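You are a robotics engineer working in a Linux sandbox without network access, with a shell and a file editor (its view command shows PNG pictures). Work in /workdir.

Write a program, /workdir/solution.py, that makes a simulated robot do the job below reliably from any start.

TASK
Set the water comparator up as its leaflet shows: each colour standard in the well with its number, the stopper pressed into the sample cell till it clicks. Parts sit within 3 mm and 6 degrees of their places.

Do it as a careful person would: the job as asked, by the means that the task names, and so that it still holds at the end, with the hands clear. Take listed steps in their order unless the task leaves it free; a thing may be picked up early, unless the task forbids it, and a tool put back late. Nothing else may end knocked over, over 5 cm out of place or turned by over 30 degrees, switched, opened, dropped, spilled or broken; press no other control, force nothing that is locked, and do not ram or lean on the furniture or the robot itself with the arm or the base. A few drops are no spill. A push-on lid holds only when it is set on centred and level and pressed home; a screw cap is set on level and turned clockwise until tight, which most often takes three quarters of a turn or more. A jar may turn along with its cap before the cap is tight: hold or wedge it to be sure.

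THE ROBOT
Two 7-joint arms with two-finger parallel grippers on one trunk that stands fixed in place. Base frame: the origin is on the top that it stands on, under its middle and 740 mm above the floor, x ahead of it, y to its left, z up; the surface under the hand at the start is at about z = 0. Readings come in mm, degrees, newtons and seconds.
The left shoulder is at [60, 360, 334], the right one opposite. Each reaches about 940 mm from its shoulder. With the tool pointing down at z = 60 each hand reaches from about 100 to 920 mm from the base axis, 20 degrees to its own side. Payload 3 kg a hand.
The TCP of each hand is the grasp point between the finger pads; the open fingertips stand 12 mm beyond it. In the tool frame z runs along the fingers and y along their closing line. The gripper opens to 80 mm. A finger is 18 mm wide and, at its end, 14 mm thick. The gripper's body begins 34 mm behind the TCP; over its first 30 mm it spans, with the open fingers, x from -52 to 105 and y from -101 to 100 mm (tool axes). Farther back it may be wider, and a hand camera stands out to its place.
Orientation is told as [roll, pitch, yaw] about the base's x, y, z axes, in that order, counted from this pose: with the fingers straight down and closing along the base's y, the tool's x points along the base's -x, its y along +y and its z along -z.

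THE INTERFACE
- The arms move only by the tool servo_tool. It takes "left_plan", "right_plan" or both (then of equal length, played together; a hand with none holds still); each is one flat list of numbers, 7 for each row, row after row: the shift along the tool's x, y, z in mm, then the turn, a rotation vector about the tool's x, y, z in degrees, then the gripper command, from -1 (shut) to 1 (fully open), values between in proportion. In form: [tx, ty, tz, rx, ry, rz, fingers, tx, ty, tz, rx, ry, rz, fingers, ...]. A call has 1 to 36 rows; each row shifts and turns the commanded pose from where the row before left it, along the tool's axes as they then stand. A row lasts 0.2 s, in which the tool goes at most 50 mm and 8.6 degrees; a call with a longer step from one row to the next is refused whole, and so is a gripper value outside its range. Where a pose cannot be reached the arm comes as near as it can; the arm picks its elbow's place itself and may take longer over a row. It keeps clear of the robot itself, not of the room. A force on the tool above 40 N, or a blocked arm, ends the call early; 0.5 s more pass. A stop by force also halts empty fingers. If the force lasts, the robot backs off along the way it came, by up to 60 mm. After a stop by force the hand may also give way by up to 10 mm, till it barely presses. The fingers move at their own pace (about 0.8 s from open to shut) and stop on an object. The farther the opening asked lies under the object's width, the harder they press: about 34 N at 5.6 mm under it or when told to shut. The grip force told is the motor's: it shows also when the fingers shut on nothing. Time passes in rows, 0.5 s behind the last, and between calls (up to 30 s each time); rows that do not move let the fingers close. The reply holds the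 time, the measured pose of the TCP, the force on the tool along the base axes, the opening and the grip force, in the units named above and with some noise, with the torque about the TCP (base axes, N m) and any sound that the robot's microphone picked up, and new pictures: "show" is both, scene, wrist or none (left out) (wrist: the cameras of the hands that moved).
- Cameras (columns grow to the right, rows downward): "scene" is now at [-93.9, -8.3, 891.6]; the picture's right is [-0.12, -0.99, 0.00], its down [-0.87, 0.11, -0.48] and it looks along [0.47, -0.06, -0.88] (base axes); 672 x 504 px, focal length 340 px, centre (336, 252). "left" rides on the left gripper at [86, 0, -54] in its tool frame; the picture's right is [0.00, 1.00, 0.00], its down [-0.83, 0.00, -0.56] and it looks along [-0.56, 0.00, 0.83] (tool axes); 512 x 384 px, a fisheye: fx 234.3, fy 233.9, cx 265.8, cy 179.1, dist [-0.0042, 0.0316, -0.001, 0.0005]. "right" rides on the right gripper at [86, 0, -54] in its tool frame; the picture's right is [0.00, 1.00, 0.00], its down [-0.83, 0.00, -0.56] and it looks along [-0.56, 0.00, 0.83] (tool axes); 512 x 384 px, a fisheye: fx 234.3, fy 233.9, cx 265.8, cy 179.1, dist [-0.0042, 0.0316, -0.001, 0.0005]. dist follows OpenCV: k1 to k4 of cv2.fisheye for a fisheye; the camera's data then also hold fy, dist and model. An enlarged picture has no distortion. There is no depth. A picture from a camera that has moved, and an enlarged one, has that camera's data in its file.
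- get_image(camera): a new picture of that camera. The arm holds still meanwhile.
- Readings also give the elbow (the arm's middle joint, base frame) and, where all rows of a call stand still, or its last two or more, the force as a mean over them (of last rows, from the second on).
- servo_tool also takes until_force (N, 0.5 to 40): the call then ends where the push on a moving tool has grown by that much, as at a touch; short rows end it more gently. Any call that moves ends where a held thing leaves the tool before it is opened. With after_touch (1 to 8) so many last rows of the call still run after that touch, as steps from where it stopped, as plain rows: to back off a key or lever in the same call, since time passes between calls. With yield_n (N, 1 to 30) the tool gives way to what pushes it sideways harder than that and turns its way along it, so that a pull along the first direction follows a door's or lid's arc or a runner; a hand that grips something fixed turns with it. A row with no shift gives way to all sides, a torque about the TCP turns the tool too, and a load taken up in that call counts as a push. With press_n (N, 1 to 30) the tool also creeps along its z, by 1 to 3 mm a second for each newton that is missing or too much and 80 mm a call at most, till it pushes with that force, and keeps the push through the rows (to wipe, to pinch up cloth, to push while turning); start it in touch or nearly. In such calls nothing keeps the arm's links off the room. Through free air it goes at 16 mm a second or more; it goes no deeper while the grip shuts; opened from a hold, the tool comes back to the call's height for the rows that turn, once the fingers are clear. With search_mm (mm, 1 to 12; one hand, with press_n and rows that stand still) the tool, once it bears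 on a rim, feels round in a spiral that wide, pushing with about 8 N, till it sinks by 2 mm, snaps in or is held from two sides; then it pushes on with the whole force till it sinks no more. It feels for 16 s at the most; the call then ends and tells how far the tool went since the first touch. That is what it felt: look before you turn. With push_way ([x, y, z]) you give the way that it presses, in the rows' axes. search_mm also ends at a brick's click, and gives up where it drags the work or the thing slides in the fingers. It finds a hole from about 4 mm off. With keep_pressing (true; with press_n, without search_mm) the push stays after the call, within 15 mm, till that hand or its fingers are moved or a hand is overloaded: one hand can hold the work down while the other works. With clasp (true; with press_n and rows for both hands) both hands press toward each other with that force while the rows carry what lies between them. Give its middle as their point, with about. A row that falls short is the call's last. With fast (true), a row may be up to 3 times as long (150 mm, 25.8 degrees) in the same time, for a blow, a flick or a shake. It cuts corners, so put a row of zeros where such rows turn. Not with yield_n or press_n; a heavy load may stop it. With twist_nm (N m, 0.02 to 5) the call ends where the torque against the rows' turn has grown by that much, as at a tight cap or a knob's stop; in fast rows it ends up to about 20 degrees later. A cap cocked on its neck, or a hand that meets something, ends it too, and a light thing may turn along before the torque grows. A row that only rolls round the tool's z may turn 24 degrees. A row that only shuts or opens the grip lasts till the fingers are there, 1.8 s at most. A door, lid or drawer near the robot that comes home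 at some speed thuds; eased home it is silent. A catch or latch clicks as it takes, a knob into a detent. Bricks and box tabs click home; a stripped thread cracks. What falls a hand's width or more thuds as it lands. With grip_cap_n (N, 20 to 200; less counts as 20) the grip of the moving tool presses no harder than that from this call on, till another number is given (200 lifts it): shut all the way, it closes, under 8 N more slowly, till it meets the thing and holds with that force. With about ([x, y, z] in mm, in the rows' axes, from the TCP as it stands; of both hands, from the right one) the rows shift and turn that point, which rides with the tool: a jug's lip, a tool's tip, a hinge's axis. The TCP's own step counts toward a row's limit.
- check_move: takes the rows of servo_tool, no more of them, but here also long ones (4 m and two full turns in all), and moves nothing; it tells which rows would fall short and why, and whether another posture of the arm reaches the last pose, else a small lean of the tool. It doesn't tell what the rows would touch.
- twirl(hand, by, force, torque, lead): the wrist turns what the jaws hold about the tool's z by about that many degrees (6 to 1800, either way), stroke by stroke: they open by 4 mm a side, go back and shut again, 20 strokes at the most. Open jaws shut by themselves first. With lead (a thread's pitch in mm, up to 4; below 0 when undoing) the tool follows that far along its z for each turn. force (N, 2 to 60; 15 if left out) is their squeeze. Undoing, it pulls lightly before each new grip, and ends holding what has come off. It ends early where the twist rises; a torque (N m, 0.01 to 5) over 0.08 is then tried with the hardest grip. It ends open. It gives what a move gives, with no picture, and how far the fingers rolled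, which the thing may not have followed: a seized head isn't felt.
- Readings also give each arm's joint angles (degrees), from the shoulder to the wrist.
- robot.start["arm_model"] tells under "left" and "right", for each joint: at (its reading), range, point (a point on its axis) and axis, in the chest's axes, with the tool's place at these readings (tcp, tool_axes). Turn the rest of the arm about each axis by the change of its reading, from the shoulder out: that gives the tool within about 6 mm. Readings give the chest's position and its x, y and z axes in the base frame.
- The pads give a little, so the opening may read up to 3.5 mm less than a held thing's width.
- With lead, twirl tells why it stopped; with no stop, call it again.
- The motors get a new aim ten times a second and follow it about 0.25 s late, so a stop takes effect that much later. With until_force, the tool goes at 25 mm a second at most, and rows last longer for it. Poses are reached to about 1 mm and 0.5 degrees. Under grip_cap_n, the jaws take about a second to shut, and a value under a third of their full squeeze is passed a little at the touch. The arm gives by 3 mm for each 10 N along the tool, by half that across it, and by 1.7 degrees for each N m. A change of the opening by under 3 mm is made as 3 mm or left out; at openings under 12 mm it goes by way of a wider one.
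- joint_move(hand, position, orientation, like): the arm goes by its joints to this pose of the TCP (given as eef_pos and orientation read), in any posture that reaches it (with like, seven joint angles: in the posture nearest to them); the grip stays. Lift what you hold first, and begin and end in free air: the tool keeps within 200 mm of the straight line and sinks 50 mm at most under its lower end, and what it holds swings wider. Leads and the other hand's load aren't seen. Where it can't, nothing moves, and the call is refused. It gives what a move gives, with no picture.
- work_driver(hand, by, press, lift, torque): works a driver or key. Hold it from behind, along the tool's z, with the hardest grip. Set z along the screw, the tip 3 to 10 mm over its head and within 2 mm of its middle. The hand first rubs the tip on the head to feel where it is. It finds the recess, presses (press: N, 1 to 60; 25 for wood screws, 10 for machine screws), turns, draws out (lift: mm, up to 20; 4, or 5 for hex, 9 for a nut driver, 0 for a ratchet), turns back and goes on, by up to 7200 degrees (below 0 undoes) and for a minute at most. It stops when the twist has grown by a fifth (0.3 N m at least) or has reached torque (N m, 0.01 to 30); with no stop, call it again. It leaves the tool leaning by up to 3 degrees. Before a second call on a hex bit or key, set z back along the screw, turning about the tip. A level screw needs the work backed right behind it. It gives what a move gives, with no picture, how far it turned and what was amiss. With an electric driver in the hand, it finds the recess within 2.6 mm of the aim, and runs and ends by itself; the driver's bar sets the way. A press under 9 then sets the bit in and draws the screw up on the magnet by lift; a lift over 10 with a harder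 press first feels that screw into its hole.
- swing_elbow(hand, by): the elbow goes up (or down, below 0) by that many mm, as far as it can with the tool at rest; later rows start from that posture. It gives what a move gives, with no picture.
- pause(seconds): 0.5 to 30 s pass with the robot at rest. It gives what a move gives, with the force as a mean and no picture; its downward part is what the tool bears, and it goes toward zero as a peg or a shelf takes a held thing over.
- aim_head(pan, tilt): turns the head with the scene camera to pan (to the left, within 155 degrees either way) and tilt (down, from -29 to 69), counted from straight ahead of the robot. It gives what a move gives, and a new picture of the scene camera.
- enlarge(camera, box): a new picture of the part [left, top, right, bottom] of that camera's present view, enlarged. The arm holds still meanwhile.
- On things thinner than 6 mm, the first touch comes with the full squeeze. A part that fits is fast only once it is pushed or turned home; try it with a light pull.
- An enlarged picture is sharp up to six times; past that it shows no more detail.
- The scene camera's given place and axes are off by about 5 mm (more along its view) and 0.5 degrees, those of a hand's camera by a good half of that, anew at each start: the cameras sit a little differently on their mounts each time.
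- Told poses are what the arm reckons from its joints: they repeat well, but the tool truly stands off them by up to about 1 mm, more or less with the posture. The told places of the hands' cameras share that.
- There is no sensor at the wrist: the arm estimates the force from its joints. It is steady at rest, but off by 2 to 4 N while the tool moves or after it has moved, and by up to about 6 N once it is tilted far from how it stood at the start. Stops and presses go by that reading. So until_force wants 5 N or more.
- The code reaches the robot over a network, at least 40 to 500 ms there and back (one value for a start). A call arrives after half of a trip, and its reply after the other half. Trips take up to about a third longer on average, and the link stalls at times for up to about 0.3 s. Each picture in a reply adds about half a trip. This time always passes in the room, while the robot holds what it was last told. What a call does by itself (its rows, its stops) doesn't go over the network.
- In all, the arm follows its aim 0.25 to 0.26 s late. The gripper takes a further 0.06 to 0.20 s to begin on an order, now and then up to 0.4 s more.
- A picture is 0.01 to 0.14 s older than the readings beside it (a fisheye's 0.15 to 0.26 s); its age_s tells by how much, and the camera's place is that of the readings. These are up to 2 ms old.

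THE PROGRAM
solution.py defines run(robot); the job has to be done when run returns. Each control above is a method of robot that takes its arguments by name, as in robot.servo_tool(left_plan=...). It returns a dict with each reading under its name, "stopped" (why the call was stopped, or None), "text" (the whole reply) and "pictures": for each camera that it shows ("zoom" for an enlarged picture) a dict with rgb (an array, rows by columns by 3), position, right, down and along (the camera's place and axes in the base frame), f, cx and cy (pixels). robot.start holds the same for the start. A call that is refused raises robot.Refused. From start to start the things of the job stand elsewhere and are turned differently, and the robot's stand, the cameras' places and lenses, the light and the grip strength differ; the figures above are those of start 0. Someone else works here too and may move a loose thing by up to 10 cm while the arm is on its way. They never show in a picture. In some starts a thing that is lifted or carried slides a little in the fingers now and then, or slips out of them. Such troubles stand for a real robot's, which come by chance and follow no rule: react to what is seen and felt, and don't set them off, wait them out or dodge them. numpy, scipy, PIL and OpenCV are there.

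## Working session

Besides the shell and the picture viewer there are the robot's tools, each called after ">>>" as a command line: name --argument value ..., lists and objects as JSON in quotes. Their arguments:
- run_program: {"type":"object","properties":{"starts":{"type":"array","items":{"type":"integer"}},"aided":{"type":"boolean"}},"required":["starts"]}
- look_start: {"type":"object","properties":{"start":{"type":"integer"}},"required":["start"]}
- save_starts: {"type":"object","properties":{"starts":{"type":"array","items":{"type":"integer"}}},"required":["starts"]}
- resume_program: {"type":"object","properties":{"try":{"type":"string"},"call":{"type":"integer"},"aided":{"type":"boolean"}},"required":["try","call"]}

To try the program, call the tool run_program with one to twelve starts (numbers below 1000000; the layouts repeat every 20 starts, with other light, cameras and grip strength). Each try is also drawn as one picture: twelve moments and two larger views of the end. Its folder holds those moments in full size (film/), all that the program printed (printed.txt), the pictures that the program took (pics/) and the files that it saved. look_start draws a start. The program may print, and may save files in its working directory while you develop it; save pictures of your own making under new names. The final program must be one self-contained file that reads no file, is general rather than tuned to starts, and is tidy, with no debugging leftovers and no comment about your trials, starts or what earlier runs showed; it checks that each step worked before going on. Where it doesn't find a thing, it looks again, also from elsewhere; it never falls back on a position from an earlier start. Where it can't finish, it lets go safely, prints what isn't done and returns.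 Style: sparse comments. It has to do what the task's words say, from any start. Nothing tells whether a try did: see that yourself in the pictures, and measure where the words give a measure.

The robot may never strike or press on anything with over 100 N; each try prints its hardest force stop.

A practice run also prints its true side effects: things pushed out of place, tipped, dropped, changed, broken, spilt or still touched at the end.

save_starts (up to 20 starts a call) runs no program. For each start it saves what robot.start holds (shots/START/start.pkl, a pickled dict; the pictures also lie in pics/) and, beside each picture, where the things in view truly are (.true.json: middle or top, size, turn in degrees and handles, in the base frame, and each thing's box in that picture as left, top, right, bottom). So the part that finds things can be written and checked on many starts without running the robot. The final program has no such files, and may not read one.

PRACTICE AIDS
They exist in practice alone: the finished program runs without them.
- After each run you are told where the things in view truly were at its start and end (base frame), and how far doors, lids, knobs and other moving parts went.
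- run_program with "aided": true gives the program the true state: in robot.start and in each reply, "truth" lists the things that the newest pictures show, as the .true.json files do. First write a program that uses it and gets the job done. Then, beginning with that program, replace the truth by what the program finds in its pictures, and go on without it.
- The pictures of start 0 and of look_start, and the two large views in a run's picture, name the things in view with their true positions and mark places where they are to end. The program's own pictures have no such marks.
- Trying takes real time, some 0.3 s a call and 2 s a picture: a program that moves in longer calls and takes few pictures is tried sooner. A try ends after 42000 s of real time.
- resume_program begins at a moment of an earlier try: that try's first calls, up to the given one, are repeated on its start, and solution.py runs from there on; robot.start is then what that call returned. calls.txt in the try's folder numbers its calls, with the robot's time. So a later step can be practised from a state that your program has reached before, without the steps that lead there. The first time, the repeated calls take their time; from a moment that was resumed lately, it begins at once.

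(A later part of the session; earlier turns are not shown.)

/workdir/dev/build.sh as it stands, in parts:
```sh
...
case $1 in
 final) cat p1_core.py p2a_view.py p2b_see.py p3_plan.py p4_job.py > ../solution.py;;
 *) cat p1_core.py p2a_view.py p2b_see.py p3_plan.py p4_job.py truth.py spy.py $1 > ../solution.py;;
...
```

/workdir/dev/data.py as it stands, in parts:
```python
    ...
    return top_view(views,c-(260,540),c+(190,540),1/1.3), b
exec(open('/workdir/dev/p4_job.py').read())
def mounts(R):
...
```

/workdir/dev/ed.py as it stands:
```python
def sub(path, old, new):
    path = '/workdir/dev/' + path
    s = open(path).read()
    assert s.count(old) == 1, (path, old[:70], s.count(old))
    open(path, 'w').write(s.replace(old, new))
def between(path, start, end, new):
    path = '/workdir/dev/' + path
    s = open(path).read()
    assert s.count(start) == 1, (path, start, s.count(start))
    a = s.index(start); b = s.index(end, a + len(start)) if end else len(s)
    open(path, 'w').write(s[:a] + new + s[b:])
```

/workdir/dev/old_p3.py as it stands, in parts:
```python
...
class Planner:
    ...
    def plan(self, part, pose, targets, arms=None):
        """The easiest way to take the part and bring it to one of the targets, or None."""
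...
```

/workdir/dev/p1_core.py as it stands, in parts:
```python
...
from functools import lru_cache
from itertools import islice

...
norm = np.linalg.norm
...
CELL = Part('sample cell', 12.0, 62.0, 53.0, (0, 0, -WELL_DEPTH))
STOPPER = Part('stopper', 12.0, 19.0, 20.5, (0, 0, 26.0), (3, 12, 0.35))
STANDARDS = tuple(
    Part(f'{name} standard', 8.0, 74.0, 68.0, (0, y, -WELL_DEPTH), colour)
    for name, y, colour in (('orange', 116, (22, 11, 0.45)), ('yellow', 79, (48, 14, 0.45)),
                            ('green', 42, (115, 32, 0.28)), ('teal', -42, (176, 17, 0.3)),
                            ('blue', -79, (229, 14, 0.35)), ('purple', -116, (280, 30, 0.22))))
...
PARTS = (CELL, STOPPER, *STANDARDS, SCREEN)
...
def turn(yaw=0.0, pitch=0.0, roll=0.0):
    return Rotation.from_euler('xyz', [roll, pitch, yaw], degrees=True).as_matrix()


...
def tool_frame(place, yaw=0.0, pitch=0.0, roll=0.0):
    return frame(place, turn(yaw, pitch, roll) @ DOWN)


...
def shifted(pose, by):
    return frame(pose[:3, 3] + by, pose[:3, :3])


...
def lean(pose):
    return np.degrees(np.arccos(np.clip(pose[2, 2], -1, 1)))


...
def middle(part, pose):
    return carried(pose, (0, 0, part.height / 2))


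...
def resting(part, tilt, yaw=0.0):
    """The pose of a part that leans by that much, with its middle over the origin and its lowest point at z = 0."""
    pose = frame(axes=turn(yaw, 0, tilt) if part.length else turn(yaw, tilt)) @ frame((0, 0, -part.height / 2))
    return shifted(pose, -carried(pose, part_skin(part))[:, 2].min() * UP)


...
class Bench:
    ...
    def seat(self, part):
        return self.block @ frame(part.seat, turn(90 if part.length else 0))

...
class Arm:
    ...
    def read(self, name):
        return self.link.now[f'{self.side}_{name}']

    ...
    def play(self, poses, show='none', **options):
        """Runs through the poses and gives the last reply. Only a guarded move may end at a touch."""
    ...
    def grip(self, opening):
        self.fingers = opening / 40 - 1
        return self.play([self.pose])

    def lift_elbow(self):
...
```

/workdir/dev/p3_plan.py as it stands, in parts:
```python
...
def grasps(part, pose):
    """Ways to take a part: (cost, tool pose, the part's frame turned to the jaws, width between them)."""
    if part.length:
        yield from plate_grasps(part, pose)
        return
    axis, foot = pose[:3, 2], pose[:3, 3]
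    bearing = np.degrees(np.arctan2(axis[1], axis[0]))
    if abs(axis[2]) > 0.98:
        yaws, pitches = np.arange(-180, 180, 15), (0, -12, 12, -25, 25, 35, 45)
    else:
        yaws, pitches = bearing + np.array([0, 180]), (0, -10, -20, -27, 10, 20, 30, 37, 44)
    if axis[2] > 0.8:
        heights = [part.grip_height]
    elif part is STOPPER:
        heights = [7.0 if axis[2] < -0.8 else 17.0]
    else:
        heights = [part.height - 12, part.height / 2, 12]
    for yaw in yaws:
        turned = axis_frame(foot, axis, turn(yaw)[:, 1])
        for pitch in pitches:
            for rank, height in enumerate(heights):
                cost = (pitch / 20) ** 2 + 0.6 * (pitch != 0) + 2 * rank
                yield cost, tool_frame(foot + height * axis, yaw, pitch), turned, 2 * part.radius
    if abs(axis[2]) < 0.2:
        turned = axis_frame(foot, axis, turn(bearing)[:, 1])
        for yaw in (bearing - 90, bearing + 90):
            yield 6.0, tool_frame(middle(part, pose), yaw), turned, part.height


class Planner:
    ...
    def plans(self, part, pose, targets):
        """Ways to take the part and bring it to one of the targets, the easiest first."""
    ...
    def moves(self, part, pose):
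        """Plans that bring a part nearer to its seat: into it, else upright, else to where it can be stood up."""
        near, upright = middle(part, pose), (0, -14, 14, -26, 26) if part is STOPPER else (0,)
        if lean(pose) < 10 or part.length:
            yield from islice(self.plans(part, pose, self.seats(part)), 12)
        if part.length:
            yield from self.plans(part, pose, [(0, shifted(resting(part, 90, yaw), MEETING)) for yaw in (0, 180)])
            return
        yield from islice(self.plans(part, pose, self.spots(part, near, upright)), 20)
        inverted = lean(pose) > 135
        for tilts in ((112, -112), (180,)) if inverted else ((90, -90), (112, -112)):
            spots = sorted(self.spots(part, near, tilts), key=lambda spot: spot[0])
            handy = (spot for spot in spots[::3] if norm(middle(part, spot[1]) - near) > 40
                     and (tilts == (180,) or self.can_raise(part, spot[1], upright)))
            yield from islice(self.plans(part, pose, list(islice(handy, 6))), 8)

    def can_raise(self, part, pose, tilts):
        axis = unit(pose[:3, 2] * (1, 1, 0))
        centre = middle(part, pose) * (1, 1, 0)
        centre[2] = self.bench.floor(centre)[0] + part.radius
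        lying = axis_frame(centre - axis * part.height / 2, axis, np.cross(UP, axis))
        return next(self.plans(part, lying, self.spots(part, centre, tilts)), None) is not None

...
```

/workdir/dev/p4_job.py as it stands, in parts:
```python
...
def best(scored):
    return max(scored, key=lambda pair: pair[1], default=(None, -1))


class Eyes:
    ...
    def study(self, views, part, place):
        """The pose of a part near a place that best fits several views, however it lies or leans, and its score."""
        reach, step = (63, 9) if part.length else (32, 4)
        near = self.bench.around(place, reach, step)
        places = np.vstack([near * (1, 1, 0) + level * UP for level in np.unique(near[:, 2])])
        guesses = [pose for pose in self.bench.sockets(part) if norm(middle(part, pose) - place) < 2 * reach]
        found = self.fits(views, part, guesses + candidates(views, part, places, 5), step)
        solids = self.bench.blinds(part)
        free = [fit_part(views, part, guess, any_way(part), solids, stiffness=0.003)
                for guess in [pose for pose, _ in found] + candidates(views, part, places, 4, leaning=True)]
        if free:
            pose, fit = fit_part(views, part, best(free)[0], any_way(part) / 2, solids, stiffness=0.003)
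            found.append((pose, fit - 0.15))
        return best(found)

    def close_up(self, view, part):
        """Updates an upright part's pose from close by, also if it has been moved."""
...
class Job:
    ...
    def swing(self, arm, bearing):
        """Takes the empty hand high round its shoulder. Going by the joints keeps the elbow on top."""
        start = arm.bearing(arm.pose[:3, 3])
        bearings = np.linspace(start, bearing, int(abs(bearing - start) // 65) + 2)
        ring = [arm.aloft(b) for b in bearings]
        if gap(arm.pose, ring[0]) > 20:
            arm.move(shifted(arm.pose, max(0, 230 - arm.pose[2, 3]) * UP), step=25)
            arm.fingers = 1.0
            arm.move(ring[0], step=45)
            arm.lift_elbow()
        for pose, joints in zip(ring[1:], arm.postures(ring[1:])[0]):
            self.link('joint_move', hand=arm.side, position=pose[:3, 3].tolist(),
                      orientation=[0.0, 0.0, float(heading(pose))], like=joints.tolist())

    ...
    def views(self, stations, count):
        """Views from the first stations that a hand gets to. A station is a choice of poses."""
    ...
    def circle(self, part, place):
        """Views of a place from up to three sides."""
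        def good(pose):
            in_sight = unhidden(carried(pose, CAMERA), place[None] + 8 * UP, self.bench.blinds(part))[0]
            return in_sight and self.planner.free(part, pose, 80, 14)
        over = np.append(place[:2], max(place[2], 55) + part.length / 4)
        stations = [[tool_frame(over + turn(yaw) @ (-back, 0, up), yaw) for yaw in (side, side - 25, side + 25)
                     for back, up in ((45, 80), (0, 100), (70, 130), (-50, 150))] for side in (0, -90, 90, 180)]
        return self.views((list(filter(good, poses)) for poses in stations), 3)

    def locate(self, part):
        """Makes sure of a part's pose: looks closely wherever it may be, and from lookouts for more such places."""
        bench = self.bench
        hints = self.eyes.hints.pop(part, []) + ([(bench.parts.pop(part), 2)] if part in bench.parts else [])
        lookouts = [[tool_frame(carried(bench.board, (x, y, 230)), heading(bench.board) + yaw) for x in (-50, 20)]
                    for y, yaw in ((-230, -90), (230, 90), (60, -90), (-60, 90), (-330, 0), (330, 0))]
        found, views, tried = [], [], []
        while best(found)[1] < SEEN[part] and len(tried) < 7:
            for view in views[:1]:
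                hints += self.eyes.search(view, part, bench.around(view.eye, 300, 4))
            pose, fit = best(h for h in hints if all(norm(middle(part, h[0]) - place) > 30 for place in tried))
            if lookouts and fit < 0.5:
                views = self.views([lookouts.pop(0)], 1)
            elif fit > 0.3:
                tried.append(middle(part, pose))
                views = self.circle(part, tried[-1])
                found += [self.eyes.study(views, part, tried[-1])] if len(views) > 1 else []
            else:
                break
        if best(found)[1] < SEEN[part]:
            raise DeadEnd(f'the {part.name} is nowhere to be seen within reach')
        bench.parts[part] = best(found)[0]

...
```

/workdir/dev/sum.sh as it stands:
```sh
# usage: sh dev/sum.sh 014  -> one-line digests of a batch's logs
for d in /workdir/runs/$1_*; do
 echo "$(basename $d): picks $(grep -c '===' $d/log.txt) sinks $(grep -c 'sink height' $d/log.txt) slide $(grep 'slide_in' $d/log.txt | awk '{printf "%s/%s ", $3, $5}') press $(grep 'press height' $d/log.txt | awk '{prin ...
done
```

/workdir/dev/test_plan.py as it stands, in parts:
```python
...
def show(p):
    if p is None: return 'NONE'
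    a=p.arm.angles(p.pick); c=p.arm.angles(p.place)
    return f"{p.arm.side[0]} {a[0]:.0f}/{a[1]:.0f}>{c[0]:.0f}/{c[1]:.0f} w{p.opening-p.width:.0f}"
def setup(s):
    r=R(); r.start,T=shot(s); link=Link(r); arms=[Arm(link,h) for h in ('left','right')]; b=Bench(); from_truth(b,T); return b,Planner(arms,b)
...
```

```bash
cd /workdir; echo == 133; sed -n '/DROPPED green/,/DROPPED teal/p' runs/021_start133/log.txt | cut -c1-200 | grep -v 'clear_for\|overview' | head -70; echo == 120; grep 'passed its' runs/021_start120/log.txt | cut -c1-200
```

```text
== 133
 DROPPED green standard after 79 mm at [366.3 198.9 184.5]
the green standard slipped out of the fingers; looking again
  [76] take_stock missing [] done 4 
  [79] circle [368.4 198.6  49. ] 3 views 
  [79] study 3 views green standard [366.3 199.   49. ] lean 0 fit 1.12 err [-0.7 -0.   0. ] ax 0 (9s)
  [79] choose === green standard w16 right [0. 0. 0.] > [-0.  0.] slack 18.0 to [304.4  41.9  60.6] lean 0 #284 
      #287 servo_tool 721.5 right [366.4, 198.3, 79.4] F [-0.1, 0.5, -0.2] w 34.0 
  [82] block [303.8   0.7  51.2] 0.08 
  [82] in_hand moved [-0.8 -0.1  0.8] 0.6deg err [ 0.   0.3 -0.2] ax 1
      #295 servo_tool 736.4 right [303.5, 43.2, 118.7] F [-1.2, -2.9, -1.4] w 15.3 ['stopped in row 7 (right hand): the force on the tool changed by as much as was asked; the commanded pose now l']
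      #296 servo_tool 740.6 right [303.5, 43.1, 92.6] F [-0.8, -4.3, 8.2] w 15.3 
  [82] sink height 0.1 
  [83] check green standard [ 0.1 -0.3  1.5] done True 
  [83] choose === teal standard w16 right [0. 0. 0.] > [0. 0.] slack 18.0 to [303.8 -41.3  60.2] lean 0 #301 
  [84] search teal standard [291.7 198.9  49. ] lean 0 fit 0.96 err [-0.3 -0.1  0. ] ax 0 
      #304 servo_tool 753.6 right [291.7, 198.4, 79.7] F [-0.1, -0.6, 0.7] w 34.3 
      #306 servo_tool 755.8 right [291.7, 198.7, 80.2] F [-1.7, -0.5, 1.6] w 15.6 ['stopped in row 1 (right hand): the force on the tool passed its limit at 40 N (the readings are from after the']
the right arm was stopped; looking again
      #308 servo_tool 761.1 right [221.0, 27.6, 349.4] F [0.2, 0.1, -1.1] w 79.9 ['heard: thud']
  [89] search purple standard [294.7 250.7  49. ] lean 0 fit 0.78 err [1.7 1.7 0. ] ax 4 
  [89] search teal standard [296.3 213.6  44. ] lean 90 fit 0.80 err [  5.3  -3.4 -18. ] ax 107 
  [89] take_stock missing [] done 5 (4s)
  [92] circle [296.3 213.6  44. ] 3 views 
  [92] study 3 views teal standard [290.4 217.8  62.8] lean 35 fit 0.63 err [-0.6  0.8  0.8] ax 50 (7s)
neither hand can take the teal standard
  [92] choose === blue standard w16 right [ 0. 12.  0.] > [-0. 12.] slack 18.0 to [303.9 -79.1  60.7] lean 0 #329 
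  [93] search blue standard [366.5 295.3  49. ] lean 0 fit 0.81 err [-0.5  0.3  0. ] ax 0 
      #332 servo_tool 839.4 right [366.0, 295.3, 80.0] F [1.0, -2.5, 1.7] w 33.7 
  [95] block [303.3   0.4  51.9] 0.06 
  [95] in_hand moved [ 0.4 -0.3  1.5] 0.7deg err [ 0.5  0.3 -1.7] ax 2
      #340 servo_tool 858.9 right [303.2, -78.5, 92.2] F [0.3, 1.4, 0.0] w 15.3 ['stopped in row 19 (right hand): the force on the tool changed by as much as was asked; the commanded pose now ']
  [95] sink height -1.0 
  [96] check blue standard [ 0.  -0.2  1.7] done True 
  [96] choose === purple standard w16 right [240. -12.   0.] > [240. -12.] slack 18.0 to [ 303.4 -115.6   60.9] lean 0 #343 
  [97] search purple standard [292.3 250.   49. ] lean 0 fit 0.96 err [-0.7  1.   0. ] ax 4 
      #347 servo_tool 876.7 right [292.6, 250.8, 80.0] F [-3.3, -1.7, 0.5] w 34.3 
the labels on the block are not in sight; looking again
      #354 servo_tool 895.8 right [303.8, -208.1, 80.4] F [-1.9, -1.8, -0.1] w 16.0 ['stopped in row 16 (right hand): the force on the tool changed by as much as was asked; the commanded pose now ']
  [104] search purple standard [ 303.1 -210.8   49. ] lean 0 fit 0.73 err [0.1 0.2 0. ] ax 0 
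  [104] search teal standard [279.7 225.8  44. ] lean 90 fit 1.06 err [0.7 0.8 0. ] ax 2 
  [104] take_stock missing [] done 6 (5s)
  [107] circle [ 303.1 -210.8   49. ] 3 views 
  [107] study 3 views purple standard [ 303.4 -210.9   49. ] lean 0 fit 0.82 err [0.4 0.1 0. ] ax 0 (8s)
  [107] choose === purple standard w16 left [0. 0. 0.] > [-0.  0.] slack 18.0 to [ 303.7 -116.1   60.8] lean 0 #378 
      #382 servo_tool 973.3 left [303.5, -210.3, 80.9] F [1.3, -0.4, 1.3] w 33.7 
  [110] block [304.3  -0.7  51.9] -0.43 
  [110] in_hand moved [-0.2  0.1  0.9] 0.1deg err [ 0.6 -0.4 -0.7] ax 0
      #390 servo_tool 988.5 left [303.9, -116.9, 91.8] F [1.2, 3.1, 8.4] w 16.3 
  [110] sink height -1.0 
  [111] check purple standard [0.1 0.5 0.8] done True 
  [111] choose === opal screen w4 left [-90.   0.   0.] > [-90.   0.] slack 18.0 to [344.8  -1.   58.9] lean 0 #395 
  [112] search opal screen [ 442.  -199.8   47. ] lean 0 fit 1.11 err [0.  0.2 0. ] ax 0 
      #398 servo_tool 1003.5 left [441.8, -199.6, 79.3] F [-1.0, 0.0, 1.6] w 23.5 
  [116] in_hand moved [-0.9  0.  -0.5] 0.1deg err [-0.2 -1.   0.3] ax 0
      #406 servo_tool 1019.4 left [345.6, -1.1, 106.0] F [-0.5, 0.9, -0.4] w 3.4 
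      #407 servo_tool 1022.9 left [345.6, -0.4, 90.3] F [-0.8, -0.6, -0.3] w 3.4 ['stopped in row 13 (left hand): the force on the tool changed by as much as was asked; the commanded pose now l']
  [116] slide_in True height 0.5 
  [117] check opal screen [ 0.1 -0.6  0.5] done True 
  [121] search teal standard [279.8 225.8  44. ] lean 90 fit 1.07 err [0.8 0.8 0. ] ax 2 
  [121] take_stock missing [] done 8 (4s)
  [124] circle [279.8 225.8  44. ] 3 views 
  [124] study 3 views teal standard [278.1 225.9  44. ] lean 90 fit 0.89 err [-0.9  0.9  0. ] ax 0 (10s)
  [124] choose === teal standard w16 right [111.   0.   0.] > [90.  0.] slack 7.0 to [435.4 119.7  23. ] lean 90 #430 (9s)
      #433 servo_tool 1101.8 right [269.5, 249.7, 49.9] F [-1.1, 0.3, -0.7] w 23.5 
 DROPPED teal standard after 89 mm at [352.  196.3  78.9]
== 120
      #149 servo_tool 355.7 right [303.9, 79.5, 92.7] F [0.4, 0.9, -1.3] w 15.5 ['the right tool went since the first touch: [-0.7, -0.5, -25.8]', 'stopped in row 10 (right hand): the force on the too
```

```bash
cd /workdir; grep 'choose\|study\|DROPPED\|NO$' runs/021_start122/log.txt | cut -c1-140 | sed -n '1,45p'; sh dev/sum.sh 021 | cut -c1-130
```

```text
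  [8] choose === sample cell w24 left [0. 0. 0.] > [0. 0.] slack 18.0 to [303.7   1.3  54. ] lean 0 #24 
 DROPPED sample cell after 106 mm at [280.1 -43.7 119.8]
  [17] study 3 views sample cell [255.1 -93.7  43. ] lean 0 fit 0.70 err [0.1 0.3 0. ] ax 0 (14s)
  [17] choose === sample cell w24 left [0. 0. 0.] > [0. 0.] slack 18.0 to [303.8   1.2  53.8] lean 0 #55 
  [21] choose === stopper w24 left [-165.   12.    0.] > [-15.  12.] slack 18.0 to [304.    0.4  87.3] lean 0 #70 
 DROPPED stopper after 161 mm at [ 344.2 -115.8   97.4]
  [30] study 3 views stopper [ 351.3 -189.6   21.5] lean 180 fit 0.98 err [-0.7  0.4 -0.5] ax 0 (5s)
  [30] choose === stopper w24 left [-30.   0.   0.] > [0. 0.] slack 18.0 to [ 347.4 -316.8   24.5] lean 180 #99 (8s)
  [36] study 3 views stopper [ 347.7 -316.9   21.5] lean 180 fit 0.99 err [-0.3  0.1 -0.5] ax 0 (5s)
  [36] choose === stopper w24 left [-0.  0.  0.] > [0. 0.] slack 18.0 to [ 346.8 -206.8   24.5] lean 180 #116 (15s)
  [42] study 3 views stopper [ 346.8 -207.6   21.5] lean 180 fit 0.97 err [-0.2  0.4 -0.5] ax 0 (5s)
  [42] choose === stopper w24 left [0. 0. 0.] > [0. 0.] slack 18.0 to [ 347.4 -316.8   24.5] lean 180 #134 (8s)
  [48] study 3 views stopper [ 346.8 -316.8   21.5] lean 180 fit 0.99 err [-0.2  0.2 -0.5] ax 0 (5s)
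  [48] choose === stopper w24 left [-0.  0.  0.] > [0. 0.] slack 18.0 to [ 346.8 -206.8   24.5] lean 180 #152 (17s)
  [54] study 3 views stopper [ 347.5 -207.    21.5] lean 180 fit 0.96 err [-0.5 -0.  -0.5] ax 0 (5s)
  [54] choose === stopper w24 left [0. 0. 0.] > [0. 0.] slack 18.0 to [ 347.4 -316.8   24.5] lean 180 #171 (7s)
  [60] study 3 views stopper [ 348.2 -316.4   21.5] lean 180 fit 0.96 err [-0.8  0.6 -0.5] ax 0 (5s)
  [60] choose === stopper w24 left [0. 0. 0.] > [0. 0.] slack 18.0 to [ 346.8 -206.8   24.5] lean 180 #189 (17s)
  [66] study 3 views stopper [ 346.8 -206.2   21.5] lean 180 fit 0.95 err [-0.2  0.8 -0.5] ax 0 (5s)
  [66] choose === stopper w24 left [0. 0. 0.] > [0. 0.] slack 18.0 to [ 347.4 -316.8   24.5] lean 180 #209 (9s)
  [72] study 3 views stopper [ 347.7 -316.    21.5] lean 180 fit 0.99 err [-0.3  1.  -0.5] ax 0 (5s)
  [72] choose === stopper w24 left [0. 0. 0.] > [0. 0.] slack 18.0 to [ 346.8 -206.8   24.5] lean 180 #229 (16s)
  [75] choose === orange standard w16 right [0. 0. 0.] > [0. 0.] slack 18.0 to [303.4 117.2  59.9] lean 0 #251 
  [79] choose === yellow standard w16 right [0. 0. 0.] > [-0.  0.] slack 18.0 to [305.9  78.6  59.9] lean 0 #265 
 DROPPED yellow standard after 98 mm at [294.6 284.9 184.7]
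  [88] study 3 views yellow standard [294.  292.7  51.1] lean 4 fit 0.71 err [ 2.  -2.3  2.1] ax 4 (9s)
  [88] choose === yellow standard w16 right [0. 0. 0.] > [ 0. -1.] slack 18.0 to [303.5  80.2  59.9] lean 0 #296 
  [94] choose === green standard w16 right [0. 0. 0.] > [-0.  0.] slack 18.0 to [305.8  42.1  60.1] lean 0 #328 
  [98] choose === teal standard w16 right [0. 0. 0.] > [-0.  0.] slack 18.0 to [305.3 -42.1  60.2] lean 0 #342 
  [102] choose === blue standard w16 right [ 0. 12.  0.] > [-0. 12.] slack 18.0 to [305.3 -78.9  60.7] lean 0 #357 
  [106] choose === purple standard w16 right [45. 12. -0.] > [45. 12.] slack 18.0 to [ 304.6 -115.8   61.1] lean 0 #371 
 DROPPED purple standard after 160 mm at [296.6 145.9 185.1]
  [115] study 3 views purple standard [292.3 171.3  49.1] lean 75 fit 0.92 err [ 0.3 -1.7  1.1] ax 48 (9s)
  [115] choose === purple standard w16 right [90. 10.  0.] > [90. -5.] slack 7.0 to [435.1 123.8  23. ] lean 90 #402 (21s)
  [121] study 3 views purple standard [436.1 124.4  20. ] lean 90 fit 0.90 err [ 1.1 -1.6  0. ] ax 0 (8s)
  [121] choose === purple standard w16 right [ 90. -20.  -0.] > [120.  70.] slack 12.0 to [435.1 123.8  52. ] lean 0 #422 
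  [127] study 3 views purple standard [435.2 124.3  49. ] lean 0 fit 0.69 err [ 1.2 -0.7  0. ] ax 0 (7s)
  [127] choose === purple standard w16 left [0. 0. 0.] > [0. 0.] slack 18.0 to [ 304.1 -114.7   60.1] lean 0 #449 
  [131] choose === opal screen w4 left [-90.   0.   0.] > [-90.   0.] slack 18.0 to [343.6   0.4  59.2] lean 0 #461 
  [144] study 3 views stopper [ 347.5 -206.6   21.5] lean 180 fit 0.97 err [-0.5  0.4 -0.5] ax 0 (5s)
  [144] choose === stopper w24 right [165. -12.   0.] > [ 0. 56.] slack 18.0 to [ 347.3 -319.1   29.7] lean 112 #507 (4s)
  [150] study 3 views stopper [ 358.7 -317.2   21.6] lean 60 fit 0.83 err [-0.3  0.8 -2.4] ax 115 (5s)
  [150] choose === stopper w24 left [-12. -10.   0.] > [30. 50.] slack 18.0 to [ 357.3 -319.1   24.5] lean 0 #534 
  [156] study 3 views stopper [ 359.1 -318.3   21.5] lean 0 fit 1.03 err [-0.9  0.7 -0.5] ax 0 (6s)
  [156] choose === stopper w24 left [0. 0. 0.] > [0. 0.] slack 18.0 to [303.6   1.2  86.7] lean 0 #553 
021_start120: picks 13 sinks 7 slide True/0.3  press -0.0  short 0 search 2 limit 1 push 0 j3 6 |  1 not done []; 1 the purple sta
021_start122: picks 25 sinks 9 slide True/0.4  press 0.7  short 0 search 2 limit 0 push 0 j3 24 |  1 not done []; 1 the purple sta
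021_start123: picks 13 sinks 7 slide True/1.5  press 0.3  short 0 search 0 limit 0 push 0 j3 8 |  1 not done []; 1 the blue standa
021_start124: picks 14 sinks 7 slide True/-0.1  press -0.2  short 0 search 1 limit 0 push 0 j3 11 |  1 not done []; 1 the green st
021_start126: picks 12 sinks 7 slide True/0.6  press  short 0 search 0 limit 0 push 0 j3 7 |  1 not done ['stopper']; 1 the green 
021_start127: picks 14 sinks 6 slide True/0.4  press -0.3  short 0 search 0 limit 0 push 0 j3 11 |  2 neither hand can take the gr
021_start130: picks 13 sinks 7 slide True/0.4  press -1.4  short 0 search 0 limit 0 push 0 j3 7 |  1 not done []; 1 the purple sta
021_start131: picks 15 sinks 7 slide True/0.3  press 0.3  short 0 search 0 limit 0 push 0 j3 9 |  1 not done []; 1 the green stand
021_start133: picks 20 sinks 7 slide True/0.5  press 1.7 0.1  short 0 search 0 limit 1 push 0 j3 21 |  1 neither hand can take the
021_start136: picks 14 sinks 7 slide True/-0.5  press -0.1  short 0 search 0 limit 0 push 0 j3 7 |  1 not done []; 1 the blue stan
```

```bash
cd /workdir; cat > /tmp/e8.py <<'E'
exec(open('dev/ed.py').read())
sub('p1_core.py', '''        self.fingers = opening / 40 - 1
        return self.play([self.pose])
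''', '''        """Sets the fingers. The jolt of meeting a part may stop them short, so they get another go."""
        self.fingers = opening / 40 - 1
        if self.play([self.pose], until_force=40)['stopped']:
            self.play([self.pose], until_force=40)
''')
sub('p4_job.py', "max(0, 230 - arm.pose[2, 3])", "max(0, 165 - arm.pose[2, 3])")
between('p4_job.py', "        stations = [[tool_frame(over", "    def locate(", '''        stances = (45, 80), (0, 100), (70, 130), (-50, 150), (140, 130)
        stations = [[tool_frame(over + turn(yaw) @ (-back, 0, up), yaw)
                     for yaw in (side, side - 15, side + 15) for back, up in stances]
                    for side in (0, -90, 90, 180, -45, 45, -135, 135)]
        return self.views((list(filter(good, poses)) for poses in stations), 3)

''')
sub('p4_job.py', "found += [self.eyes.study(views, part, tried[-1])] if len(views) > 1 else []", "found += [self.eyes.study(views, part, tried[-1])] if views else []")
sub('p4_job.py', '''            found.append((pose, fit - 0.15))
        return best(found)
''', '''            found.append((pose, fit - 0.15))
        pose, fit = best(found)
        return pose, fit - 0.3 * (len(views) < 2)
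''')
sub('p3_plan.py', '''        for yaw in (bearing - 90, bearing + 90):
            yield 6.0, tool_frame(middle(part, pose), yaw), turned, part.height
''', '''        for yaw, pitch in product((bearing - 90, bearing + 90), (0, -15, 15, -28, 28)):
            yield 6 + (pitch / 20) ** 2, tool_frame(middle(part, pose), yaw, pitch), turned, part.height
''')
sub('p1_core.py', "from itertools import islice", "from itertools import islice, product")
between('p3_plan.py', "        inverted = lean(pose) > 135\n", "    def can_raise(", '''        verdicts = {}

        def handy(plan):
            key = plan.target.tobytes()
            if key not in verdicts:
                verdicts[key] = lean(plan.target) > 135 or self.can_raise(part, plan.target, upright)
            return verdicts[key]
        for tilts in ((112, -112), (180,)) if lean(pose) > 135 else ((90, -90), (112, -112)):
            spots = [spot for spot in self.spots(part, near, tilts) if norm(middle(part, spot[1]) - near) > 40]
            yield from islice(filter(handy, self.plans(part, pose, spots)), 8)

''')
E
python3 /tmp/e8.py; cat > dev/t36.py <<'E'
exec(open('/workdir/dev/test_plan.py').read().split("if __name__")[0])
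def go(s,part,T,seated):
    b,P=setup(s)
    for p in seated: b.parts[p]=b.seat(p)
    b.parts[part]=T; t0=time.time(); p=next(P.moves(part,T),None)
    print(s,part.name,show(p),p and (p.width,middle(part,p.target),round(lean(p.target))),f'{time.time()-t0:.0f}s',flush=True)
k=int(sys.argv[1])
if k==0:
  for xy in ((351,-190),(347,-317),(347,-207),(397,-126)): go(2,STOPPER,shifted(resting(STOPPER,180),(*xy,12)),[CELL])
else:
  g=STANDARDS[2]; T=shifted(resting(g,90,5),(311,201,12))
  go(7,g,T,[CELL,STOPPER,*STANDARDS[:2]]); go(7,g,T,PARTS); go(13,CELL,shifted(resting(CELL,90,5),(173,-112,0)),[]); go(13,CELL,shifted(resting(CELL,90,185),(173,-112,0)),[])
E
export OMP_NUM_THREADS=1 OPENBLAS_NUM_THREADS=1; (timeout 570 python3 dev/t36.py 0 > /tmp/o0 2>&1 &  timeout 570 python3 dev/t36.py 1 > /tmp/o1 2>&1; wait); cat /tmp/o0 /tmp/o1
```

```text
2 stopper l -120/35>-60/-33 w12 (24.0, array([ 257.  , -280.  ,   29.68]), 112) 3s
2 stopper l -30/-25>-30/43 w18 (24.0, array([ 297.  , -210.  ,   29.68]), 112) 2s
2 stopper l -30/0>-30/0 w18 (24.0, array([ 297. , -310. ,   24.5]), 180) 10s
2 stopper l -180/12>-180/12 w18 (24.0, array([ 367. , -210. ,   24.5]), 180) 5s
7 green standard NONE None 4s
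7 green standard NONE None 3s
13 sample cell l 5/0>0/0 w18 (24.0, array([ 257., -210.,   27.]), 90) 4s
13 sample cell l -175/0>-210/0 w18 (24.0, array([ 257., -210.,   27.]), 90) 2s
```

```bash
cd /workdir; ls dev; wc -l dev/p*.py; cat dev/build.sh
```

```text
aided.py
build.sh
cam.py
cases.py
data.py
drop.py
e1.py
e2.py
e3.py
ed.py
lib0.py
mkcases.py
mont.py
old_p1.py
old_p3.py
p1_core.py
p2a_view.py
p2b_see.py
p3_plan.py
p4_job.py
show.py
spy.py
sum.sh
t1.py
t10.py
t11.py
t12.py
t13.py
t14.py
t15.py
t16.py
t17.py
t18.py
t19.py
t2.py
t20.py
t21.py
t22.py
t23.py
t24.py
t25.py
t26.py
t27.py
t28.py
t29.py
t3.py
t30.py
t31.py
t32.py
t33.py
t34.py
t35.py
t36.py
t4.py
t5.py
t6.py
t7.py
t8.py
t9.py
test_plan.py
truth.py
v1
x.py
x_bound.py
x_drop1.py
x_drop2.py
x_drop3.py
x_drop4.py
x_keep.py
  488 dev/p1_core.py
  156 dev/p2a_view.py
  303 dev/p2b_see.py
  238 dev/p3_plan.py
  583 dev/p4_job.py
 1768 total
cd /workdir/dev
case $1 in
 final) cat p1_core.py p2a_view.py p2b_see.py p3_plan.py p4_job.py > ../solution.py;;
 *) cat p1_core.py p2a_view.py p2b_see.py p3_plan.py p4_job.py truth.py spy.py $1 > ../solution.py;;
esac
python3 -m py_compile ../solution.py && wc -l ../solution.py; rm -rf ../__pycache__
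```

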